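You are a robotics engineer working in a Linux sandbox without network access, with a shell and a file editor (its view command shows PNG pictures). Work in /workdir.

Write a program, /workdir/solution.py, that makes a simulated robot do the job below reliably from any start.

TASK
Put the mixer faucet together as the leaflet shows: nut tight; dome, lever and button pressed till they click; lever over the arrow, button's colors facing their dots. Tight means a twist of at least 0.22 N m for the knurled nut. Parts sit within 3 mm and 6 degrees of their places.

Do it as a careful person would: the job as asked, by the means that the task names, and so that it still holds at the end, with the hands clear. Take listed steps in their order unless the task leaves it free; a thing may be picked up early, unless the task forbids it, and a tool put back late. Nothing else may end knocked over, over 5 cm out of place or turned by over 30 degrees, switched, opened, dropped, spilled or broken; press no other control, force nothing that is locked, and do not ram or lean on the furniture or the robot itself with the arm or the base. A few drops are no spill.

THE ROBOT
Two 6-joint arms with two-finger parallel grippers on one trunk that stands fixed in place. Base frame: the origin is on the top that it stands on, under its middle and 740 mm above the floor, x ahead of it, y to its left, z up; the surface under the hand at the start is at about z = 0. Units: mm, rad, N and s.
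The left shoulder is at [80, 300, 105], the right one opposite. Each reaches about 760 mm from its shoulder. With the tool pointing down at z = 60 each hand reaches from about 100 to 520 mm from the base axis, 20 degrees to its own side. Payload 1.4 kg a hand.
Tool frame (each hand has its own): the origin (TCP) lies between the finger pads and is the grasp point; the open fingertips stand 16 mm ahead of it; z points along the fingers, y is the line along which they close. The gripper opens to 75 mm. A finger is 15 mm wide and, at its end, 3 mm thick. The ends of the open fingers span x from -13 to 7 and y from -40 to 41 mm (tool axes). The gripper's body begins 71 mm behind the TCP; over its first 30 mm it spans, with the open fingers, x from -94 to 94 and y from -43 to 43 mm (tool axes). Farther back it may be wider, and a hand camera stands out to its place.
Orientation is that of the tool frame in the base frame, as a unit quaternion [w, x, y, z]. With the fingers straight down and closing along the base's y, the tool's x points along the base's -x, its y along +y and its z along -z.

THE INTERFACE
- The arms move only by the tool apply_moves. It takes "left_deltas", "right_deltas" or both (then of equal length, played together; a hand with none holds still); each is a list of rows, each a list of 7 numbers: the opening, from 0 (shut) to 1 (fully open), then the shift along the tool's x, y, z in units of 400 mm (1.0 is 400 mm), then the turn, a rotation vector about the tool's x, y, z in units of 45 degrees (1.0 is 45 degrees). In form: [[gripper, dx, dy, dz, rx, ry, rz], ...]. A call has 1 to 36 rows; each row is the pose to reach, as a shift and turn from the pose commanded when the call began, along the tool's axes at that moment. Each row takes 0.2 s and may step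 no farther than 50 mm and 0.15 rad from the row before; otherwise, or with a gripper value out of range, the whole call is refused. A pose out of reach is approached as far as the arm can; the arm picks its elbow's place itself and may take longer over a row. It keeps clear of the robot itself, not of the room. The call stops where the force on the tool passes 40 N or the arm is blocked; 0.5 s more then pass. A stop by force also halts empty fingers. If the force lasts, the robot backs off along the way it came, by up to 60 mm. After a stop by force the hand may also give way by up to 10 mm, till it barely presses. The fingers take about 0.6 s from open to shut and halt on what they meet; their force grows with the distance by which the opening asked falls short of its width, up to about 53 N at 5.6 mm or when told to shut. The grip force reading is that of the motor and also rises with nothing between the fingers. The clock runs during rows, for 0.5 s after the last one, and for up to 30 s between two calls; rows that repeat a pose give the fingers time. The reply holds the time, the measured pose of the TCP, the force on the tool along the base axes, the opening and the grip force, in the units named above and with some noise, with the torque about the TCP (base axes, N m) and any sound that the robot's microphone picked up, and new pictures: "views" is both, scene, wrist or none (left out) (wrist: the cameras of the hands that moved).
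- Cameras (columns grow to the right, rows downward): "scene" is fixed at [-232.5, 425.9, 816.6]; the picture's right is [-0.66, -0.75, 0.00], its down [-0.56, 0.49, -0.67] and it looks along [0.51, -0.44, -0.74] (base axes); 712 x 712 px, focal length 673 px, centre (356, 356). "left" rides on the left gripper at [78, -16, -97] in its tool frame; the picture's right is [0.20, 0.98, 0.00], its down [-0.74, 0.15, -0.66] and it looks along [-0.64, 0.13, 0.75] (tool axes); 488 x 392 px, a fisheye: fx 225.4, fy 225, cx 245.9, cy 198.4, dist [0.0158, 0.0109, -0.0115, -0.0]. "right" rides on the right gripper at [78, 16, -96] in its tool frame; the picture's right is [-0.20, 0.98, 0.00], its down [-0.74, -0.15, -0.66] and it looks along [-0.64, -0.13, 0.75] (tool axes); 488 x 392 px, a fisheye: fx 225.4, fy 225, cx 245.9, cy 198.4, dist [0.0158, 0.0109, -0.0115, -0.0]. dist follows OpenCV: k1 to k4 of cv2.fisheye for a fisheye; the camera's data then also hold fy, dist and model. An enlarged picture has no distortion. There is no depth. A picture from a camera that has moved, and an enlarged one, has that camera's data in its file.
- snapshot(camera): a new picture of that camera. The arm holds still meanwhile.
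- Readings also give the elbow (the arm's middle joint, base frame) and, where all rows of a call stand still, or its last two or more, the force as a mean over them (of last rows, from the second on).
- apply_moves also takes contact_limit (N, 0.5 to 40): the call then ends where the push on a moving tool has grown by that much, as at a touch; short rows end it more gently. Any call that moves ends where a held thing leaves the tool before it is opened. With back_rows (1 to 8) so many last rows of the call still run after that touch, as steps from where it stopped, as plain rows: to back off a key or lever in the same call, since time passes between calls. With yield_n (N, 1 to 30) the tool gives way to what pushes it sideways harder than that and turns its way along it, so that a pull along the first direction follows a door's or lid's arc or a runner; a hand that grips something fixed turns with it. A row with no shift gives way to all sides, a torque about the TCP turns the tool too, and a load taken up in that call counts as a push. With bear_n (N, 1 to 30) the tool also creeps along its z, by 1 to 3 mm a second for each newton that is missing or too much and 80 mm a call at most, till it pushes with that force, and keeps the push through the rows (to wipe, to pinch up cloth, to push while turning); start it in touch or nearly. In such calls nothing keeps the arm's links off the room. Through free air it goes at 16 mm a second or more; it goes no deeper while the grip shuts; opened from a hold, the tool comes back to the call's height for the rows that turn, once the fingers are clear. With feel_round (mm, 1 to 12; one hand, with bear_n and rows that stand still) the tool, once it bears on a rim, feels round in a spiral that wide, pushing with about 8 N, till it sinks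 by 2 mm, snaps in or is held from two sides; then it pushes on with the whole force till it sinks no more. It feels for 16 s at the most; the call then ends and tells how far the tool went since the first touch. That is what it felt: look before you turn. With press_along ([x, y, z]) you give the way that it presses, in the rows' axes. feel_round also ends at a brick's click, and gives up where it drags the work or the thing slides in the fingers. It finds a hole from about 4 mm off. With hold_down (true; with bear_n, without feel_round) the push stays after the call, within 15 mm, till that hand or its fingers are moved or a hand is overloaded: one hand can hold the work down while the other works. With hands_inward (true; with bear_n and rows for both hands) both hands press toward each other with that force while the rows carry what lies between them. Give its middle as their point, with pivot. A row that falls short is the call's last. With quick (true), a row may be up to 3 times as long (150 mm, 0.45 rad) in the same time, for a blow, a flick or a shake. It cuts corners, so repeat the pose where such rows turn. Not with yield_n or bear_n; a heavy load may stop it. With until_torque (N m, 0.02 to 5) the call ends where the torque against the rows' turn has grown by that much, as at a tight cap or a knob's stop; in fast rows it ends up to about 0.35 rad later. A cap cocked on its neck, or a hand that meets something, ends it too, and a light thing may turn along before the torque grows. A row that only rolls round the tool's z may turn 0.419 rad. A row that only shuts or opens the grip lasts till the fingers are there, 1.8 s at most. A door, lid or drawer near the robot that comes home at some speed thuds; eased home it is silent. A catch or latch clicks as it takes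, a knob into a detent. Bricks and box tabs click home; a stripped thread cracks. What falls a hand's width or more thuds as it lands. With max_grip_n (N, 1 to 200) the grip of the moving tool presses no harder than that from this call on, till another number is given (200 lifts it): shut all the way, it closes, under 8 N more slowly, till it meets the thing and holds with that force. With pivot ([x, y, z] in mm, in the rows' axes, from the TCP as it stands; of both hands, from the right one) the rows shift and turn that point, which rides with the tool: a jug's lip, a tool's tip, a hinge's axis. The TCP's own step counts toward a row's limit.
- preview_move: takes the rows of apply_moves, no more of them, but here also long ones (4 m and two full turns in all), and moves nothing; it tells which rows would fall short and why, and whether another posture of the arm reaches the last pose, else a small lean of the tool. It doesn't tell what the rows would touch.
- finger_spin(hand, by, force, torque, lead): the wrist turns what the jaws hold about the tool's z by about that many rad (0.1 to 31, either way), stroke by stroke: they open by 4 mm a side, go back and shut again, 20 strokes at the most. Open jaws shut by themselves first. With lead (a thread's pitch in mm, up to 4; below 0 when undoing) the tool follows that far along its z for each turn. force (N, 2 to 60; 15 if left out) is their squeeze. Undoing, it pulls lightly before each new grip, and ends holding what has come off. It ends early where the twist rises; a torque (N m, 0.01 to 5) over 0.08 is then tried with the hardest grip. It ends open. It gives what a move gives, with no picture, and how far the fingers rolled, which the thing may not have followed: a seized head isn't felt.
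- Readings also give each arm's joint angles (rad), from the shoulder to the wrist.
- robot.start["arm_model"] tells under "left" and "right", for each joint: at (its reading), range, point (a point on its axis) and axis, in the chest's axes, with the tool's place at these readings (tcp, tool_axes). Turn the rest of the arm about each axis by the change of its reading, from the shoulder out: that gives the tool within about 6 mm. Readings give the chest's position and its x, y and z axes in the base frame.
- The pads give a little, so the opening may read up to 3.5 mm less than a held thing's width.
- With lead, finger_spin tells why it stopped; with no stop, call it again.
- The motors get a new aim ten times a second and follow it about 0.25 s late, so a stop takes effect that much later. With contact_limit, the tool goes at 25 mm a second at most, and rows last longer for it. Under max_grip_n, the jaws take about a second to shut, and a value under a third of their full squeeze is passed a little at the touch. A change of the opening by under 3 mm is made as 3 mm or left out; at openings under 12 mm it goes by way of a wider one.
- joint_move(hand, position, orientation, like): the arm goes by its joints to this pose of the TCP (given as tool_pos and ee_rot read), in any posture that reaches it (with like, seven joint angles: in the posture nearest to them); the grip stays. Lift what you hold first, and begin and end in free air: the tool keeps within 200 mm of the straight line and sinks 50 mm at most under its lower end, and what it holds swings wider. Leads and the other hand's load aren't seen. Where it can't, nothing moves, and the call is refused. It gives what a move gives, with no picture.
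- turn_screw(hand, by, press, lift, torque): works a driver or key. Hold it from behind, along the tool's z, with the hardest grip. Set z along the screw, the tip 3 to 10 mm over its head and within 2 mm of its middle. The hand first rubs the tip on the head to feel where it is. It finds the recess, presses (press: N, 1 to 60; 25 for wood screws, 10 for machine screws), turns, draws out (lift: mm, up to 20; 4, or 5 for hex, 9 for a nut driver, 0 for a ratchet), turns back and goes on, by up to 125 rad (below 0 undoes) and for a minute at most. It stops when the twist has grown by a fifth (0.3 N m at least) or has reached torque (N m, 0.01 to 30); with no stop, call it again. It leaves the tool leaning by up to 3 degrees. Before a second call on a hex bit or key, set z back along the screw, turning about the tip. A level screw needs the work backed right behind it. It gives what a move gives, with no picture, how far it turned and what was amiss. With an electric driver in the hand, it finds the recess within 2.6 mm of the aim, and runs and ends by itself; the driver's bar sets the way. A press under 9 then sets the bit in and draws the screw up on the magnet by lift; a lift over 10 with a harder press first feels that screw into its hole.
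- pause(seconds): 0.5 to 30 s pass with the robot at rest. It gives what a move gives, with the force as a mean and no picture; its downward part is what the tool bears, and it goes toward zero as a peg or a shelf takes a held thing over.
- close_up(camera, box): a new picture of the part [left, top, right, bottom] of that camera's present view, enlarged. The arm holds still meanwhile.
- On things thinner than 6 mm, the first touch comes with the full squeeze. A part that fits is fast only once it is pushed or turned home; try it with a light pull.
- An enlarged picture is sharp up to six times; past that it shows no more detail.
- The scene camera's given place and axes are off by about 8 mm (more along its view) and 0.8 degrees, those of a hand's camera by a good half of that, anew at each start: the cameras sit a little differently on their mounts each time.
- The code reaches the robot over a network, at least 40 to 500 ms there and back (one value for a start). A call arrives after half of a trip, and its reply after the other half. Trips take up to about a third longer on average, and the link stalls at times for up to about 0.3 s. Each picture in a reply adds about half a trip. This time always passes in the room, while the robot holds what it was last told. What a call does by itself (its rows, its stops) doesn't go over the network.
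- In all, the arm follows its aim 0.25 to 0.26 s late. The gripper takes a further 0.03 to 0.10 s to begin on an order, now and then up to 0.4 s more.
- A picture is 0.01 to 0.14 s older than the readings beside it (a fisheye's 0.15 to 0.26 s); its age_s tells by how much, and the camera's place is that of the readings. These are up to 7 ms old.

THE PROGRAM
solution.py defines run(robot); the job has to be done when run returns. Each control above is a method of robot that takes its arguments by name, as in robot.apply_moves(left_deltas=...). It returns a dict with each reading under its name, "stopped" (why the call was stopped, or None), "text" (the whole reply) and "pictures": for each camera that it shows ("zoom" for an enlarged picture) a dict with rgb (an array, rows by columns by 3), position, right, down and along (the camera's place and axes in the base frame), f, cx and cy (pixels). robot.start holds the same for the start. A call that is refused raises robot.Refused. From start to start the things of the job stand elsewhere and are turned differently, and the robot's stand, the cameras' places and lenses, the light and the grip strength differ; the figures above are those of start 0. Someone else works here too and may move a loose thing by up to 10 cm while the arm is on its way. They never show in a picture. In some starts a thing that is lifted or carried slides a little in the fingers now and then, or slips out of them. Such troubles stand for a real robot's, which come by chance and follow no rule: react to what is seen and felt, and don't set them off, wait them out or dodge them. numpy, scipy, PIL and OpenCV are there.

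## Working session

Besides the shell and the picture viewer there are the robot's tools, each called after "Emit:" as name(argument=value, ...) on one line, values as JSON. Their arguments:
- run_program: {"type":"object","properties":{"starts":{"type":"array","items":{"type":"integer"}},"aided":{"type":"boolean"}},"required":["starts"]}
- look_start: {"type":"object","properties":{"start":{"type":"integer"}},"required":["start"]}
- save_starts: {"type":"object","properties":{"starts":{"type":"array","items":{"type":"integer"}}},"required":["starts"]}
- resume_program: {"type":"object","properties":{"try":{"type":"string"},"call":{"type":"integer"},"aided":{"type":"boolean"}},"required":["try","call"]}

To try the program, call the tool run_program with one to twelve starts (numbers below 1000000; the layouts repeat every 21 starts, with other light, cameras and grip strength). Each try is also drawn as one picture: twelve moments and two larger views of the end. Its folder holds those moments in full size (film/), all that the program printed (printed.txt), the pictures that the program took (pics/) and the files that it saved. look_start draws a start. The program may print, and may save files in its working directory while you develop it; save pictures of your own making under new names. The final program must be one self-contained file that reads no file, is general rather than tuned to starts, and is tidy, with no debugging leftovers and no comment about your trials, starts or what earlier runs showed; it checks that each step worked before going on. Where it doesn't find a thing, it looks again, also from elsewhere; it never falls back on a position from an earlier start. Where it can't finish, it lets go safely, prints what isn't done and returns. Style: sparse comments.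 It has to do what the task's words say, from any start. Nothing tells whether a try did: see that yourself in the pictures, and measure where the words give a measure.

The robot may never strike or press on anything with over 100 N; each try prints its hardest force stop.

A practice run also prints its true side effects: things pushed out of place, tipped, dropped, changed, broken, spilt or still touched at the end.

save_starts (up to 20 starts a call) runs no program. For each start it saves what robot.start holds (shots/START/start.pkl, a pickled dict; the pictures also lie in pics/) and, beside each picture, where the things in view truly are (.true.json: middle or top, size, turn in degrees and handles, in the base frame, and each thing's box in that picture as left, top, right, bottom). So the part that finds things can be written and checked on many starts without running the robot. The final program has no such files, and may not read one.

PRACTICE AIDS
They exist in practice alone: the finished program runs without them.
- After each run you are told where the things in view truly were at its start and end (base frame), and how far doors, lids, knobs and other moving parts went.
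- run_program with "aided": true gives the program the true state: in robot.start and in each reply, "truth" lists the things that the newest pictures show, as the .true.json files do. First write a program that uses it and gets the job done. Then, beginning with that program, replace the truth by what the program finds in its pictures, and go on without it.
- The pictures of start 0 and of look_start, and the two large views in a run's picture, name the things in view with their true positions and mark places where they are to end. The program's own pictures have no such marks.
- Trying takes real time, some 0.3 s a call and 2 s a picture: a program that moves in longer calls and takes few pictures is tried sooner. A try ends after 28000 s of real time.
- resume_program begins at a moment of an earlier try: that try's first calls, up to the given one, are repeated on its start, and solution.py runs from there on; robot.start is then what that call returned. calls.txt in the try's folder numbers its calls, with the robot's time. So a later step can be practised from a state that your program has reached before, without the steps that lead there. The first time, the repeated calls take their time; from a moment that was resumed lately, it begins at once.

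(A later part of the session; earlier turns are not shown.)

```bash
cd /workdir; ls -la . src dev runs; cat src/a_geometry.py src/b_shapes.py
```

```text
.:
total 44
drwxr-xr-x  8 agent agent 4096 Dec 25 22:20 .
drwxr-xr-x 22 root  root  4096 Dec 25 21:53 ..
drwxr-xr-x  3 agent agent 4096 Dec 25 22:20 dev
-rw-r--r--  1 agent agent  581 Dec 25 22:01 mont.py
drwxr-xr-x  2 agent agent 4096 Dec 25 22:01 pics
drwxr-xr-x  9 agent agent 4096 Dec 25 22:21 runs
drwxr-xr-x 22 agent agent 4096 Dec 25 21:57 shots
-rw-r--r--  1 agent agent   67 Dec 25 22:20 solution.py
drwxr-xr-x  2 agent agent 4096 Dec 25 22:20 src
drwxr-xr-x  3 agent agent 4096 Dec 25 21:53 start0
-rw-r--r--  1 agent agent  705 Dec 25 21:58 survey.py

dev:
total 138684
drwxr-xr-x 3 agent agent     4096 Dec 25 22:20 .
drwxr-xr-x 8 agent agent     4096 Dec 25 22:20 ..
drwxr-xr-x 2 agent agent     4096 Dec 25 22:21 __pycache__
-rw-r--r-- 1 agent agent     3762 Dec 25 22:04 base.py
-rw-r--r-- 1 agent agent     1078 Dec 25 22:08 blk0.py
-rw-r--r-- 1 agent agent      143 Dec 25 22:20 build.py
-rw-r--r-- 1 agent agent     2034 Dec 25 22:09 cal1.py
-rw-r--r-- 1 agent agent     2238 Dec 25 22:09 cal2.py
-rw-r--r-- 1 agent agent 70800490 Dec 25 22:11 cal3.pkl
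-rw-r--r-- 1 agent agent     3005 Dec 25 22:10 cal3.py
-rw-r--r-- 1 agent agent     3781 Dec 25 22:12 cal4.py
-rw-r--r-- 1 agent agent 36628238 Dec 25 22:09 cal_004_start0.pkl
-rw-r--r-- 1 agent agent 34473662 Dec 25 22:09 cal_004_start18.pkl
-rw-r--r-- 1 agent agent     1098 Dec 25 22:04 exp1.py
-rw-r--r-- 1 agent agent      948 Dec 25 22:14 exp2.py
-rw-r--r-- 1 agent agent     4546 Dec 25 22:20 exp3.py
-rw-r--r-- 1 agent agent      623 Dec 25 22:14 fr.py
-rw-r--r-- 1 agent agent     2156 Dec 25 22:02 kin.py
-rw-r--r-- 1 agent agent      901 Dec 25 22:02 kin0.py
-rw-r--r-- 1 agent agent    23329 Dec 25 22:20 sol.py
-rw-r--r-- 1 agent agent     4926 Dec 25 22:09 vis.py

runs:
total 36
drwxr-xr-x 9 agent agent 4096 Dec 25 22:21 .
drwxr-xr-x 8 agent agent 4096 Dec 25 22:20 ..
drwxr-xr-x 4 agent agent 4096 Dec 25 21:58 002_start0
drwxr-xr-x 4 agent agent 4096 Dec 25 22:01 003_start9
drwxr-xr-x 4 agent agent 4096 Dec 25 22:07 004_start0
drwxr-xr-x 4 agent agent 4096 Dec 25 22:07 004_start18
drwxr-xr-x 4 agent agent 4096 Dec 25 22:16 005_start4
drwxr-xr-x 4 agent agent 4096 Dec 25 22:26 006_start4
drwxr-xr-x 4 agent agent 4096 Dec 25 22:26 006_start9

src:
total 40
drwxr-xr-x 2 agent agent  4096 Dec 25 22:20 .
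drwxr-xr-x 8 agent agent  4096 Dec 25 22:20 ..
-rw-r--r-- 1 agent agent  5453 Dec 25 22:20 a_geometry.py
-rw-r--r-- 1 agent agent   627 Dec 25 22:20 b_shapes.py
-rw-r--r-- 1 agent agent 10435 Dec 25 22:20 c_vision.py
-rw-r--r-- 1 agent agent  6816 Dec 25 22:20 d_arm.py
"""Assembles the mixer faucet. Units: mm, rad, N. Poses are 4x4 matrices."""
import itertools

import cv2
import numpy as np
from scipy.optimize import least_squares
from scipy.spatial.transform import Rotation

rad = np.radians
norm = np.linalg.norm
UP = np.array([0.0, 0.0, 1.0])


class Trouble(Exception):
    """A step did not work."""


# ---------------------------------------------------------------- geometry

def pose(R, p):
    T = np.eye(4)
    T[:3, :3], T[:3, 3] = R, p
    return T


def shift(*p):
    return pose(np.eye(3), p)


def turn(*v):
    return pose(cv2.Rodrigues(np.array(v, float))[0], 0)


def twist(x):
    return shift(*x[3:6]) @ turn(*x[:3])


def inv(T):
    return pose(T[:3, :3].T, -T[:3, 3] @ T[:3, :3])


def at(T, P):
    return np.asarray(P) @ T[:3, :3].T + T[:3, 3]


def rotvec(T):
    return Rotation.from_matrix(T[:3, :3]).as_rotvec()


def unit(v):
    return np.asarray(v, float) / np.maximum(norm(v, axis=-1, keepdims=True), 1e-12)


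def wrap(a):
    return (a + np.pi) % (2 * np.pi) - np.pi


def heading(T):
    return np.arctan2(T[1, 0], T[0, 0])


def tilt(T):
    return np.arccos(np.clip(T[2, 2], -1, 1))


def about(point, T):
    return shift(*point) @ T @ shift(*-np.asarray(point))


def between(A, B, step=30.0, angle=0.1):
    """Poses along the straight way from A to B, without A."""
    D = inv(A) @ B
    v = rotvec(D)
    n = int(max(norm(D[:3, 3]) / step, norm(v) / angle)) + 1
    return [A @ twist(np.r_[v, D[:3, 3]] * k / n) for k in range(1, n + 1)]


def leaning(azimuth, lean):
    """Tool axes with level jaws, the fingers leaning from straight down toward the azimuth."""
    return turn(0, 0, azimuth) @ turn(0, np.pi - lean, 0)


def circle(r, z, centre=(0, 0), step=2.0):
    a = np.linspace(0, 2 * np.pi, max(20, int(2 * np.pi * r / step)), endpoint=False)
    return (np.c_[centre[0] + r * np.cos(a), centre[1] + r * np.sin(a), z + 0 * a],
            np.c_[-np.sin(a), np.cos(a), 0 * a])


def segment(a, b, step=2.0):
    a, b = np.array(a, float), np.array(b, float)
    n = max(1, int(norm(b - a) / step))
    return a + (b - a) * ((np.arange(n) + 0.5) / n)[:, None], np.tile(unit(b - a), (n, 1))


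def join(curves):
    curves = [(np.zeros((0, 3)), np.zeros((0, 3)))] + list(curves)
    return np.vstack([c[0] for c in curves]), np.vstack([c[1] for c in curves])


class Lathe:
    """A turned solid. The outline runs up the outside and down the inside; rims index its sharp corners."""

    def __init__(self, outline, rims=(), frame=np.eye(4), step=2.0):
        self.outline, self.frame, self.step = np.array(outline, float), frame, step
        self.rims = [circle(*self.outline[i], step=step) for i in rims]
        self.low = self.outline[:, 1].min() - 10
        width, height = ((self.outline.max(0) - [0, self.low] + 10) * 5).astype(int)
        solid = np.zeros((height, width), np.uint8)
        cv2.fillPoly(solid, [np.round((self.outline - [0, self.low]) * 5).astype(np.int32)], 1)
        inner = np.maximum(cv2.distanceTransform(solid, cv2.DIST_L2, 5) - 1, 0)
        self.field = (cv2.distanceTransform(1 - solid, cv2.DIST_L2, 5) - inner) / 5

    def distance(self, P):
        Q = at(inv(self.frame), P)
        r, z = np.hypot(Q[..., 0], Q[..., 1]) * 5, (Q[..., 2] - self.low) * 5
        i, j = np.clip(z, 0, self.field.shape[0] - 1), np.minimum(r, self.field.shape[1] - 1)
        return self.field[(i + 0.5).astype(int), (j + 0.5).astype(int)] + np.hypot(z - i, r - j) / 5

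    def edges(self, eye):
        e = at(inv(self.frame), eye)
        curves = list(self.rims)
        for (r0, z0), (r1, z1) in zip(self.outline, self.outline[1:]):
            if z1 - z0 < 0.5:
                continue
            c = (r0 + (e[2] - z0) * (r1 - r0) / (z1 - z0)) / max(np.hypot(e[0], e[1]), 1e-6)
            if abs(c) < 1:
                for a in np.arctan2(e[1], e[0]) + np.arccos(c) * np.array([1, -1]):
                    u = np.array([np.cos(a), np.sin(a)])
                    curves.append(segment([*(r0 * u), z0], [*(r1 * u), z1], self.step))
        P, t = join(curves)
        return at(self.frame, P), t @ self.frame[:3, :3].T


class Box:
    def __init__(self, low, high, frame=np.eye(4), step=2.0):
        self.middle, self.half = np.add(high, low) / 2, np.subtract(high, low) / 2
        self.frame = frame
        corners = [np.where([i & 1, i & 2, i & 4], high, low) for i in range(8)]
        P, t = join(segment(corners[i], corners[i | b], step) for i in range(8) for b in (1, 2, 4) if not i & b)
        self.lines = at(frame, P), t @ frame[:3, :3].T

    def distance(self, P):
        d = abs(at(inv(self.frame), P) - self.middle) - self.half
        return norm(np.maximum(d, 0), axis=-1) + np.minimum(d.max(-1), 0)

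    def edges(self, eye):
        return self.lines


class Lines:
    """Edges with no solid behind them."""

    def __init__(self, *curves):
        self.lines = join(curves)

    def distance(self, P):
        return np.full(P.shape[:-1], 1e3)

    def edges(self, eye):
        return self.lines


def distance(shape, P):
    return np.min([piece.distance(P) for piece in shape], axis=0)


def hidden(shape, P, eye):
    rays = P[:, None] + unit(eye - P)[:, None] * np.cumsum(np.linspace(0.5, 4, 45))[:, None]
    return distance(shape, rays).min(1) < -0.25


def visible_edges(shape, eye):
    P, t = join(piece.edges(eye) for piece in shape)
    seen = ~hidden(shape, P, eye)
    return P[seen], t[seen]


# ---------------------------------------------------------------- the things

SLAB = 33.0
MARKS = np.array([[-20, 55, SLAB], [-20, -55, SLAB], [-45, 0, SLAB]])
ARROW = np.array([[-37, 12.9, SLAB], [-37, -12.9, SLAB], [-61, 0, SLAB]])
BODY = Lathe([(21.15, SLAB), (21.15, 108), (20, 119.5), (18.6, 121), (17.5, 118), (17.5, 85), (0, 85), (0, SLAB)], [0, 3])
BLOCK = [Box([-65, -85, 0], [65, 85, SLAB], step=8), BODY,
         Lines(*(circle(8.9, SLAB, mark, 1.5) for mark in MARKS[:2]), *(segment(ARROW[i - 1], ARROW[i], 1.5) for i in range(3)))]
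SLAB_CORNERS = np.array([[x, y, SLAB] for x in (-65, 65) for y in (-85, 85)])
```

```bash
cd /workdir; cat src/c_vision.py src/d_arm.py; cat dev/exp3.py dev/build.py mont.py
```

```text
# ---------------------------------------------------------------- pictures

def camera_pose(picture):
    axes = np.c_[picture["right"], picture["down"], picture["along"]]
    return pose(Rotation.from_matrix(axes).as_matrix(), picture["position"])


class View:
    """An undistorted picture with its camera's pose. Fitted poses are in the camera's frame."""

    def __init__(self, picture, camera):
        self.rgb, self.f, self.camera = picture["rgb"], picture["f"], camera
        self.centre = np.array([picture["cx"], picture["cy"]]) - 0.5
        gain = 110 / max(self.rgb.mean(), 30)
        self.smooth = cv2.GaussianBlur(10 * np.sqrt(self.rgb.astype(np.float32) * np.float32(gain) + 8), (0, 0), 1.0)
        self.free = np.ones(self.rgb.shape[:2], np.float32)

    def pixel(self, C):
        return C[..., :2] / np.maximum(C[..., 2:], 1e-3) * self.f + self.centre

    def ray(self, uv):
        return np.r_[(np.asarray(uv) - self.centre) / self.f, 1]

    def on_plane(self, uv, z):
        way = self.camera[:3, :3] @ self.ray(uv)
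        return self.camera[:3, 3] + way * (z - self.camera[2, 3]) / min(way[2], -1e-3)

    def sample(self, image, uv, border=cv2.BORDER_REPLICATE):
        grid = np.clip(uv, -9, 9999).astype(np.float32).reshape(len(uv), -1, 2)
        values = cv2.remap(image, grid, None, cv2.INTER_LINEAR, borderMode=border)
        return values.reshape(uv.shape[:-1] + image.shape[2:])

    def shows(self, uv):
        return self.sample(self.free, uv, cv2.BORDER_CONSTANT) > 0.99

    def find_edges(self, T, P, t, reach):
        """Searches across each model edge: its points, normals, offsets (px) and weights."""
        C = at(T, P)
        uv = self.pixel(C)
        way = unit(self.pixel(C + 0.01 * t @ T[:3, :3].T) - uv)
        normal = np.c_[-way[:, 1], way[:, 0]]
        k = np.arange(-int(reach) - 2, int(reach) + 3)
        spots = uv[:, None] + normal[:, None] * k[:, None]
        profile = sum(self.sample(self.smooth, spots + s * way[:, None]) for s in (-2, 0, 2)) / 3
        g = norm(profile[:, 2:] - profile[:, :-2], axis=-1) / 2
        a, b, c, k = g[:, :-2], g[:, 1:-1], g[:, 2:], k[2:-2]
        peak = (b >= a) & (b > c) & (b > 1.0)
        best = (peak * np.sqrt(b) * np.exp(-(k / reach) ** 2)).argmax(1)
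        pick = np.arange(len(P)), best
        offset = k[best] + 0.5 * (a - c)[pick] / np.minimum((a - 2 * b + c)[pick], -1e-6)
        weight = peak[pick] * self.shows(uv) * np.minimum(b[pick] / 4, 1)
        return C, normal, np.where(weight > 0, offset, 0), weight

    def fit(self, shape, T, reaches=(12, 8, 6, 4, 3, 2, 2), turns=(0.1, 0.1, 0.1), shifts=(10, 10, 10), blind=None):
        """Fits a shape's edges; turns and shifts bound each step along the shape's axes. Gives pose and score."""
        stiffness = np.diag(1 / np.r_[turns, shifts] ** 2)
        for i, reach in enumerate(reaches):
            if i % 3 == 0:
                P, t = visible_edges(shape, inv(T)[:3, 3])
                seen = self.shows(self.pixel(at(T, P))) if len(P) else np.zeros(0, bool)
                if blind is not None and len(P):
                    seen &= ~blind(at(T, P))
                if seen.sum() < max(12, 0.3 * len(P)):
                    return T, 0.0
                P, t = P[seen], t[seen]
                middle = P.mean(0)
            C, normal, offset, weight = self.find_edges(T, P, t, reach)
            g = (np.c_[normal, -(normal * C[:, :2]).sum(1) / C[:, 2]] * self.f / C[:, 2:]) @ T[:3, :3]
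            J, x = np.c_[np.cross(P - middle, g), g], np.zeros(6)
            for scale in reach / np.array([1, 2, 3]):
                w = weight / (1 + ((offset - J @ x) / scale) ** 2) ** 2
                x = np.linalg.solve((J.T * w) @ J + stiffness, (J.T * w) @ offset)
            T = T @ about(middle, twist(x))
        return T, float(np.mean(weight * np.exp(-0.5 * ((offset - J @ x) / 1.2) ** 2)))

    def solve(self, T, P, uv, firmness=0.0):
        """The pose, near T, that puts the points P on the pixels uv; also their misses."""
        x, middle = np.zeros(6), P.mean(0)
        prior = firmness * np.diag(1 / np.repeat([0.07, 15], 3) ** 2) + 1e-9 * np.eye(6)
        for scale in (30, 10, 4, 2, 1, 0.7, 0.5, 0.5):
            C = at(T, P)
            miss = uv - self.pixel(C)
            rows = []
            for axis in np.eye(2):
                g = (np.c_[np.tile(axis, (len(P), 1)), -(C[:, :2] @ axis) / C[:, 2]] * self.f / C[:, 2:]) @ T[:3, :3]
                rows.append(np.c_[np.cross(P - middle, g), g])
            J = np.vstack(rows)
            w = np.tile(1 / (1 + (norm(miss, axis=1) / scale) ** 2), 2) if len(P) > 8 else np.ones(len(J))
            step = np.linalg.solve((J.T * w) @ J + prior, (J.T * w) @ miss.T.ravel() - prior @ x)
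            x, T = x + step, T @ about(middle, twist(step))
        return T, uv - self.pixel(at(T, P))


def spot_block(view):
    """The block's pose from its two dots and its arrow, or None."""
    hue, sat, val = cv2.split(cv2.cvtColor(cv2.GaussianBlur(view.rgb, (0, 0), 0.8), cv2.COLOR_RGB2HSV))
    hues = ((hue < 8) | (hue > 168), (hue > 100) & (hue < 132), (hue > 16) & (hue < 36))
    islands = [[], [], []]
    for colour, found in zip(hues, islands):
        for level in (120, 170):
            _, _, stats, middles = cv2.connectedComponentsWithStats(np.uint8(colour & (sat > level) & (val > 40)))
            for stat, uv in zip(stats[1:], middles[1:]):
                if stat[4] < 12:
                    continue
                p = view.on_plane(uv, SLAB)
                area = stat[4] * norm(np.cross(view.on_plane(uv + [1, 0], SLAB) - p, view.on_plane(uv + [0, 1], SLAB) - p))
                if 100 < area < 600 and stat[4] > 0.3 * stat[2] * stat[3] and norm(p) < 800:
                    found.append((uv, p))
    best, least = None, 0.25
    for marks in itertools.product(*islands):
        red, blue, arrow = (complex(*p[:2]) for _, p in marks)
        scale = (red - blue) / complex(*(MARKS[0] - MARKS[1])[:2])
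        miss = abs(arrow - (red + blue) / 2 - scale * (MARKS[2, 0] - MARKS[0, 0])) / 60 + abs(abs(scale) - 1) / 2
        if miss < least:
            origin = (red + blue) / 2 - scale * MARKS[0, 0]
            best, least = (shift(origin.real, origin.imag, 0) @ turn(0, 0, np.angle(scale)), marks), miss
    if best is None:
        return None
    return view.solve(inv(view.camera) @ best[0], MARKS, np.array([uv for uv, _ in best[1]]), 1.0)[0]


class Granite:
    """A map of the block's speckled top, made from this run's pictures; it gives the block's pose exactly."""
    SCALE = 2.5
    GRID = np.stack(np.meshgrid(np.arange(-80, 80, 1 / SCALE), np.arange(-100, 100, 1 / SCALE), [SLAB],
                                indexing="ij"), -1)[:, :, 0]

    def __init__(self, views, poses):
        self.map, self.known = self.flatten(views[0], poses[0])
        pairs = [self.pairs(v, T, 24) for v, T in zip(views, poses)]
        usable = [(v, T, p) for v, T, p in zip(views, poses, pairs) if len(p[0]) > 25]
        if len(usable) < 4:
            raise Trouble("the block is not seen well enough")
        dots = np.array([self.dot(views[0], poses[0], mark) for mark in MARKS[:2]])

        def warp(P, h):
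            Q = np.c_[P[:, :2], np.ones(len(P))] @ (np.eye(3) + np.r_[h, 0].reshape(3, 3) * [[1, 1, 50]] / [[1], [1], [50]]).T
            return np.c_[Q[:, :2] / Q[:, 2:], P[:, 2]]

        def misses(h):
            return np.concatenate([v.solve(T, warp(P, h), uv)[1].ravel() for v, T, (P, uv) in usable]
                                  + [3 * (warp(dots, h) - MARKS[:2]).ravel()])

        h = least_squares(misses, np.zeros(8), loss="soft_l1", f_scale=0.3, max_nfev=8).x
        flats = [self.flatten(v, v.solve(T, warp(P, h), uv)[0]) for v, T, (P, uv) in usable]
        self.known = np.sum([ok for _, ok in flats], 0) > 0
        self.map = np.ma.median(np.ma.array([f for f, _ in flats], mask=[~ok for _, ok in flats]), 0).filled(0).astype(np.float32)

    def dot(self, view, T, mark):
        colour = view.sample(view.rgb, view.pixel(at(T, self.GRID))).astype(float)
        away = norm(self.GRID - mark, axis=-1)
        tint = colour[..., 0] - colour[..., 2]
        inner, outer = np.median(tint[away < 5]), np.median(tint[(away > 11) & (away < 14)])
        return self.GRID[((tint - outer) / (inner - outer) > 0.5) & (away < 12)].mean(0)

    def flatten(self, view, T):
        uv = view.pixel(at(T, self.GRID))
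        way = unit(inv(T)[:3, 3] - self.GRID)
        along = np.clip(-(self.GRID * way)[..., :2].sum(-1) / np.maximum((way[..., :2] ** 2).sum(-1), 1e-6), 0, 95 / way[..., 2])
        clear = norm((self.GRID + along[..., None] * way)[..., :2], axis=-1) > 24
        ok = clear & view.shows(uv) & (abs(self.GRID[..., :2]) < [63, 83]).all(-1)
        flat = view.sample(view.rgb.astype(np.float32).mean(-1), uv)
        mean = cv2.GaussianBlur(flat, (0, 0), 8)
        return (flat - mean) / (mean + 10), ok

    def pairs(self, view, T, reach, half=13):
        """Map points and the pixels at which the view shows them."""
        flat, ok = self.flatten(view, T)
        usable = cv2.erode(np.uint8(ok & self.known), np.ones((2 * half + 1,) * 2, np.uint8))
        edge, points, moved = half + reach, [], []
        for i, j in itertools.product(*(range(edge, n - edge, 18) for n in flat.shape)):
            if not usable[i, j]:
                continue
            c = cv2.matchTemplate(flat[i - edge:i + edge + 1, j - edge:j + edge + 1],
                                  self.map[i - half:i + half + 1, j - half:j + half + 1], cv2.TM_CCOEFF_NORMED)
            a, b = np.unravel_index(c.argmax(), c.shape)
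            if c[a, b] > 0.65 and 0 < min(a, b) and max(a, b) < 2 * reach:
                fine = [0.5 * (u - w) / min(u - 2 * v + w, -1e-6) for u, v, w in (c[a - 1:a + 2, b], c[a, b - 1:b + 2])]
                points.append(self.GRID[i, j])
                moved.append(self.GRID[i, j] + np.r_[np.add([a, b], fine) - reach, 0] / self.SCALE)
        return np.reshape(points, (-1, 3)), view.pixel(at(T, np.reshape(moved, (-1, 3))))

    def track(self, view, T):
        for reach in (28, 6):
            P, uv = self.pairs(view, T, reach)
            if len(P) < 20:
                return None
            T, miss = view.solve(T, P, uv)
        good = P[norm(miss, axis=1) < 0.7]
        return T if len(good) >= 20 and np.linalg.eigvalsh(np.cov(good[:, :2].T))[0] > 40 else None


# ---------------------------------------------------------------- the arms

LOW = np.array([-2.583, -1.536, 0.035, -1.536, 0.035, -2.059])
HIGH = np.array([3.019, 2.059, 3.054, 1.536, 3.107, 2.059])
WRIST_TO_TCP = np.array([44, 0, 166.3])


def links(side, q):
    """Shoulder, elbow and wrist points and the tool's pose; side is 1 for the left arm, -1 for the right."""
    shoulder = shift(60, 300 * side, 105) @ turn(0, 0, -side * q[0]) @ shift(20, 0, 0)
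    elbow = shoulder @ turn(0, q[1], 0) @ shift(0, 0, 264)
    wrist = elbow @ turn(0, q[2] - np.pi / 2, 0) @ shift(245, 0, 60)
    hand = wrist @ turn(0, q[3] - np.pi / 2, 0) @ shift(0, 0, -74) @ turn(side * (q[4] - np.pi / 2), 0, 0)
    tool = hand @ turn(0, 0, side * q[5]) @ np.diag([-1, 1, -1, 1]) @ shift(*WRIST_TO_TCP)
    return [T[:3, 3] for T in (shoulder, elbow, wrist)], tool


def joints(side, T):
    """Joint angles for a tool pose, or None where the arm is too short."""
    x, y, z = at(T, -WRIST_TO_TCP) - [60, 300 * side, 105]
    azimuth = np.arctan2(y, x)
    out = np.array([np.cos(azimuth), np.sin(azimuth), 0])
    fingers = T[:3, 2]
    pitch = np.arctan2(fingers @ out, -fingers[2])
    yaw = np.arcsin(np.clip(fingers[1] * out[0] - fingers[0] * out[1], -1, 1))
    r, z = np.hypot(x, y) - 20 - 74 * np.sin(pitch), z + 74 * np.cos(pitch)
    c = (264 ** 2 + r * r + z * z - 245 ** 2 - 60 ** 2) / (2 * 264 * np.hypot(r, z))
    if abs(c) > 0.995:
        return None
    upper = np.pi / 2 - np.arctan2(z, r) - np.arccos(c)
    fore = np.pi / 2 - np.arctan2(z - 264 * np.cos(upper), r - 264 * np.sin(upper)) + np.arctan2(60, 245)
    back = -out * np.cos(pitch) - UP * np.sin(pitch)
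    roll = np.arctan2(-T[:3, 1] @ back, T[:3, 0] @ back)
    return np.array([-azimuth * side, upper, fore - upper, np.pi - pitch - fore, np.pi / 2 + side * yaw, -side * roll])


def room(q):
    """How far the joints are from their stops."""
    return -1.0 if q is None else min((q - LOW).min(), (HIGH - q).min())


class Arm:
    """One arm. Poses are true ones: the readings with the joint offsets found by calibration."""

    def __init__(self, robot, name):
        self.robot, self.name, self.side = robot, name, 1 if name == "left" else -1
        self.lens = {k: v for k, v in robot.start["pictures"][name].items() if k != "rgb"}
        self.offsets = np.zeros(6)
        self.read(robot.start)
        self.aim = self.motors.copy()
        self.given_mount = inv(links(self.side, self.motors)[1]) @ camera_pose(self.lens)
        self.mount = self.given_mount
        self.opening = self.width
        self.base = np.array([60.0, 300 * self.side, 0])

    def read(self, reply):
        self.reply = reply
        w, x, y, z = reply[self.name + "_ee_rot"]
        angles = np.delete(reply[self.name + "_joint angles"], 2)
        tool = links(self.side, angles)[1]
        q = joints(self.side, pose(tool[:3, :3], reply[self.name + "_tool_pos"]))
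        self.motors = q if q is not None and abs(q - angles).max() < 0.02 else angles
        self.width = reply[self.name + "_grip_width"]
        self.force = np.array(reply[self.name + "_ft_force"])

    def tool_at(self, motors):
        return links(self.side, motors + self.offsets)[1]

    @property
    def tool(self):
        return self.tool_at(self.motors)

    def motors_for(self, T):
        q = joints(self.side, T)
        return None if q is None else q - self.offsets

    def room(self, T):
        return room(self.motors_for(T))

    def azimuth(self, point):
        return np.arctan2(point[1] - self.base[1], point[0] - self.base[0])

    def play(self, aims, free=True, **options):
        """Runs through joint aims. Gives why the robot stopped, or None."""
        for i in range(0, len(aims), 36):
            start = inv(links(self.side, self.aim)[1])
            steps = [start @ links(self.side, q)[1] for q in aims[i:i + 36]]
            rows = [[min(self.opening / 75, 1.0), *(D[:3, 3] / 400), *(rotvec(D) / (np.pi / 4))] for D in steps]
            self.read(self.robot.apply_moves(**{self.name + "_deltas": np.array(rows).tolist()}, **options))
            self.aim = np.array(aims[i:i + 36][-1])
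            if self.reply["stopped"]:
                self.aim = self.motors.copy()
                return self.reply["stopped"]
        if free:
            self.aim = np.clip(self.aim, self.motors - 0.02, self.motors + 0.02)
        return None

    def swing(self, a, b):
        """Joint aims from a to b, in steps that a row may take."""
        for n in itertools.count(int(abs(b - a).max() / 0.12) + 1):
            aims = [a + (b - a) * k / n for k in range(n + 1)]
            tools = [links(self.side, q)[1] for q in aims]
            steps = [inv(A) @ B for A, B in zip(tools, tools[1:])]
            if all(norm(D[:3, 3]) < 40 and norm(rotvec(D)) < 0.13 for D in steps):
                return aims[1:]

    def fisheye(self, C):
        r = np.maximum(np.hypot(C[..., 0], C[..., 1]), 1e-9)
        a = np.arctan2(r, C[..., 2])
        a = a * np.polyval([*self.lens["dist"][::-1], 1], a * a)
        return C[..., :2] * (a / r)[..., None] * [self.lens["f"], self.lens["fy"]] + [self.lens["cx"], self.lens["cy"]]

    def look(self, points, margin=6):
        """An enlarged picture that holds these points."""
        uv = self.fisheye(at(inv(self.tool @ self.mount), points))
        low = np.clip(uv.min(0) - margin, [30, 0], [420, 300])
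        high = np.clip(uv.max(0) + margin, low + 30, [458, 340])
        picture = self.robot.close_up(camera=self.name, box=[int(v) for v in (*low, *high)])["pictures"]["zoom"]
        motors = joints(self.side, camera_pose(picture) @ inv(self.given_mount))
        self.motors = self.motors if motors is None else motors
        view = View(picture, self.tool @ self.mount)
        view.motors = self.motors
        return view


def calibrate(sightings, block):
    """Fits joint offsets, camera mounts and the block's place to (arm, view, block in that view)."""
    arms = sorted({arm for arm, _, _ in sightings}, key=lambda arm: arm.name)
    spread = np.tile(np.r_[[0.015, 0.015, 0.015, 0.03, 0.03, 0.06], [0.006] * 3, [5] * 3], len(arms))

    def misses(x):
        out = [0.5 * x[3:] / spread]
        for k, arm in enumerate(arms):
            own = x[3 + 12 * k:15 + 12 * k]
            arm.offsets, arm.mount = own[:6], arm.given_mount @ twist(own[6:])
        for arm, view, T in sightings:
            D = inv(arm.tool_at(view.motors) @ arm.mount) @ placed(x) @ inv(T)
            out.append(np.r_[D[:3, 3], 250 * rotvec(D)])
        return np.concatenate(out)

    def placed(x):
        return block @ shift(x[0], x[1], 0) @ turn(0, 0, x[2])

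    x = least_squares(misses, np.zeros(3 + len(spread)), x_scale=np.r_[5, 5, 0.02, spread], loss="soft_l1").x
    misses(x)
    return placed(x)


from sol import *
import pickle, time
np.set_printoptions(precision=2,suppress=True,linewidth=170)
def level(T): return shift(T[0,3],T[1,3],0)@turn(0,0,heading(T))
def go(arm,T): 
    q=arm.motors_for(T); s=arm.play(arm.swing(arm.aim,q)+[q,q])
    if s: print('STOP',s)
def calib(robot,arms,B):
    S=[]
    for arm in arms: go(arm,shift(300,400*arm.side,230)@leaning(0.5*arm.side,rad(25)))
    for arm in arms:
        home=arm.tool; rng=np.random.default_rng(0); az=arm.azimuth(B[:3,3]); C=[]
        for k in range(3000):
            T=shift(*(B[:3,3]+[rng.uniform(-150,50),arm.side*rng.uniform(-80,200),rng.uniform(160,260)]))@leaning(az+rng.uniform(-1.9,1.9),rng.uniform(-.6,.7))@turn(rng.uniform(-.4,.4),0,0)
            if arm.room(T)<0.08: continue
            cam=T@arm.mount; uv=arm.fisheye(at(inv(cam)@B,MARKS)); e=cam[:3,3]-B[:3,3]
            if (uv>[90,35]).all() and (uv<[400,150]).all() and e[2]>0.6*norm(e) and e[0]<-20 and cam[2,3]>170: C.append(arm.motors_for(T))
        C=np.array(C); ch=[int(np.argmin(norm(C-C.mean(0),axis=1)))]
        while len(ch)<8: ch.append(int(np.argmax(np.min([norm((C-C[i])*[2,2,2,2,1.5,1],axis=1) for i in ch],0))))
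        ch=ch[:1]+sorted(ch[1:],key=lambda i:C[i][5])
        for i in ch:
            go(arm,arm.tool_at(C[i])); v=arm.look(at(B,SLAB_CORNERS),20); T=spot_block(v)
            if T is None: print('no marks'); continue
            T,s=v.fit(BLOCK,T); print(arm.name,len(C),round(s,2),(v.camera@T)[:3,3]); S.append((arm,v,T))
        go(arm,home)
    t=time.time(); G=Granite([s[1] for s in S],[s[2] for s in S]); S=[(a,v,G.track(v,T)) for a,v,T in S]; S=[s for s in S if s[2] is not None]
    B=calibrate(S,B); print(len(S),time.time()-t,B[:3,3],np.degrees(heading(B)))
    for a in arms: print(np.degrees(a.offsets),a.mount[:3,3])
    for a,v,T in S:
        D=inv(B)@a.tool_at(v.motors)@a.mount@T; print('   ',D[:3,3],np.degrees(rotvec(D)))
    return B,G,S
def pack(v): return dict(rgb=v.rgb,f=v.f,cx=v.centre[0]+.5,cy=v.centre[1]+.5,camera=v.camera,motors=getattr(v,'motors',None))
def run(robot):
    arms=[Arm(robot,'left'),Arm(robot,'right')]; p=robot.start['pictures']['scene']; v=View(p,camera_pose(p)); T=spot_block(v)
    B=level(v.camera@T); print(B)
    B,G,S=calib(robot,arms,B); out=[]
    def scene(P,r,name):
        uv=v.pixel(at(inv(v.camera),P)); k=max(v.f*r/norm(P-v.camera[:3,3]),30)
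        if uv.min()<k or uv.max()>712-k: return
        z=robot.close_up(camera='scene',box=[int(x) for x in (*(uv-k),*(uv+k))])['pictures']['zoom']; w=View(z,camera_pose(z)); out.append((name,'scene',pack(w))); return w
    w=scene(B[:3,3]+[0,0,50],125,'block'); T=G.track(w,spot_block(w)); SC=B@inv(T); print(SC-w.camera); v.camera=SC
    for t in robot.start['truth']:
        if t['name'] in('parts tray','leaflet','faucet block'): continue
        P=np.array(t['centre']); arm=arms[0 if P[1]>B[1,3] else 1]; r=max(t['size'])*.55+8
        scene(P,r,t['name']); rng=np.random.default_rng(1); C=[]
        for k in range(4000):
            T=shift(*(P*[1,1,0]+[rng.uniform(-120,120),rng.uniform(-120,120),rng.uniform(70,170)]))@leaning(rng.uniform(-3.14,3.14),rng.uniform(-.5,.7))
            if arm.room(T)<0.08 or T[0,3]>420 or norm(T[:2,3]-arm.base[:2])<190: continue
            cam=T@arm.mount; uv=arm.fisheye(at(inv(cam),P)); e=cam[:3,3]-P
            low=140 if arm.side>0 or norm(T[:2,3]-B[:2,3])<140 or norm(cam[:2,3]-B[:2,3])<100 else 105
            if min(T[2,3],cam[2,3]-15)<low or norm(cam[:2,3]-arm.base[:2])<130: continue
            if (uv>[130,50]).all() and (uv<[360,130]).all() and norm(e)<260: C.append((T,unit(e)))
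        ch=[0]
        while len(ch)<5: ch.append(int(np.argmax([min(norm(c[1]-C[i][1]) for i in ch) for c in C])))
        for i in ch:
            go(arm,C[i][0]); out.append((t['name'],arm.name,pack(arm.look(P+r*np.r_[np.eye(3),-np.eye(3)]))))
        go(arm,shift(300,400*arm.side,230)@leaning(0.5*arm.side,rad(25)))
    L,R=arms
    go(R,shift(260,-170,170)@leaning(0.3,rad(20)))
    for o in (75,40,0):
        R.opening=o; R.play([R.aim]*5); w=R.look(at(R.tool,[[0,-50,20],[0,50,20],[-30,0,-60]])); d=pack(w); d['width']=R.width; d['tool']=R.tool; out.append(('finger','right',d))
    R.opening=75
    for psi,th in ((.3,20),(1.7,-10),(-1.0,20)):
        go(R,shift(260,-130,160)@leaning(psi,rad(th))); scene(at(R.tool,[0,0,-60]),130,'hand'); out[-1][2]['tool']=R.tool
    pickle.dump(dict(out=out,B=B,SC=SC,truth=robot.start['truth'],mounts=[a.mount for a in arms],S=[(a.name,pack(v),T) for a,v,T in S]),open('log.pkl','wb'))
import glob
open('/workdir/dev/sol.py','w').write(''.join(open(f).read() for f in sorted(glob.glob('/workdir/src/[a-z]_*.py'))).rstrip()+'\n')
import sys
from PIL import Image
def mont(files,out,cols=3,size=None):
    ims=[Image.open(f).convert('RGB') if isinstance(f,str) else Image.fromarray(f) for f in files]
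    if size: ims=[i.resize((size,int(i.height*size/i.width)),Image.LANCZOS) for i in ims]
    w=max(i.width for i in ims); h=max(i.height for i in ims)
    M=Image.new('RGB',(w*min(cols,len(ims)),h*((len(ims)+cols-1)//cols)))
    for k,i in enumerate(ims): M.paste(i,((k%cols)*w,(k//cols)*h))
    M.save(out)
if __name__=='__main__':
    mont(sys.argv[4:],sys.argv[1],int(sys.argv[2]),int(sys.argv[3]) or None)
```

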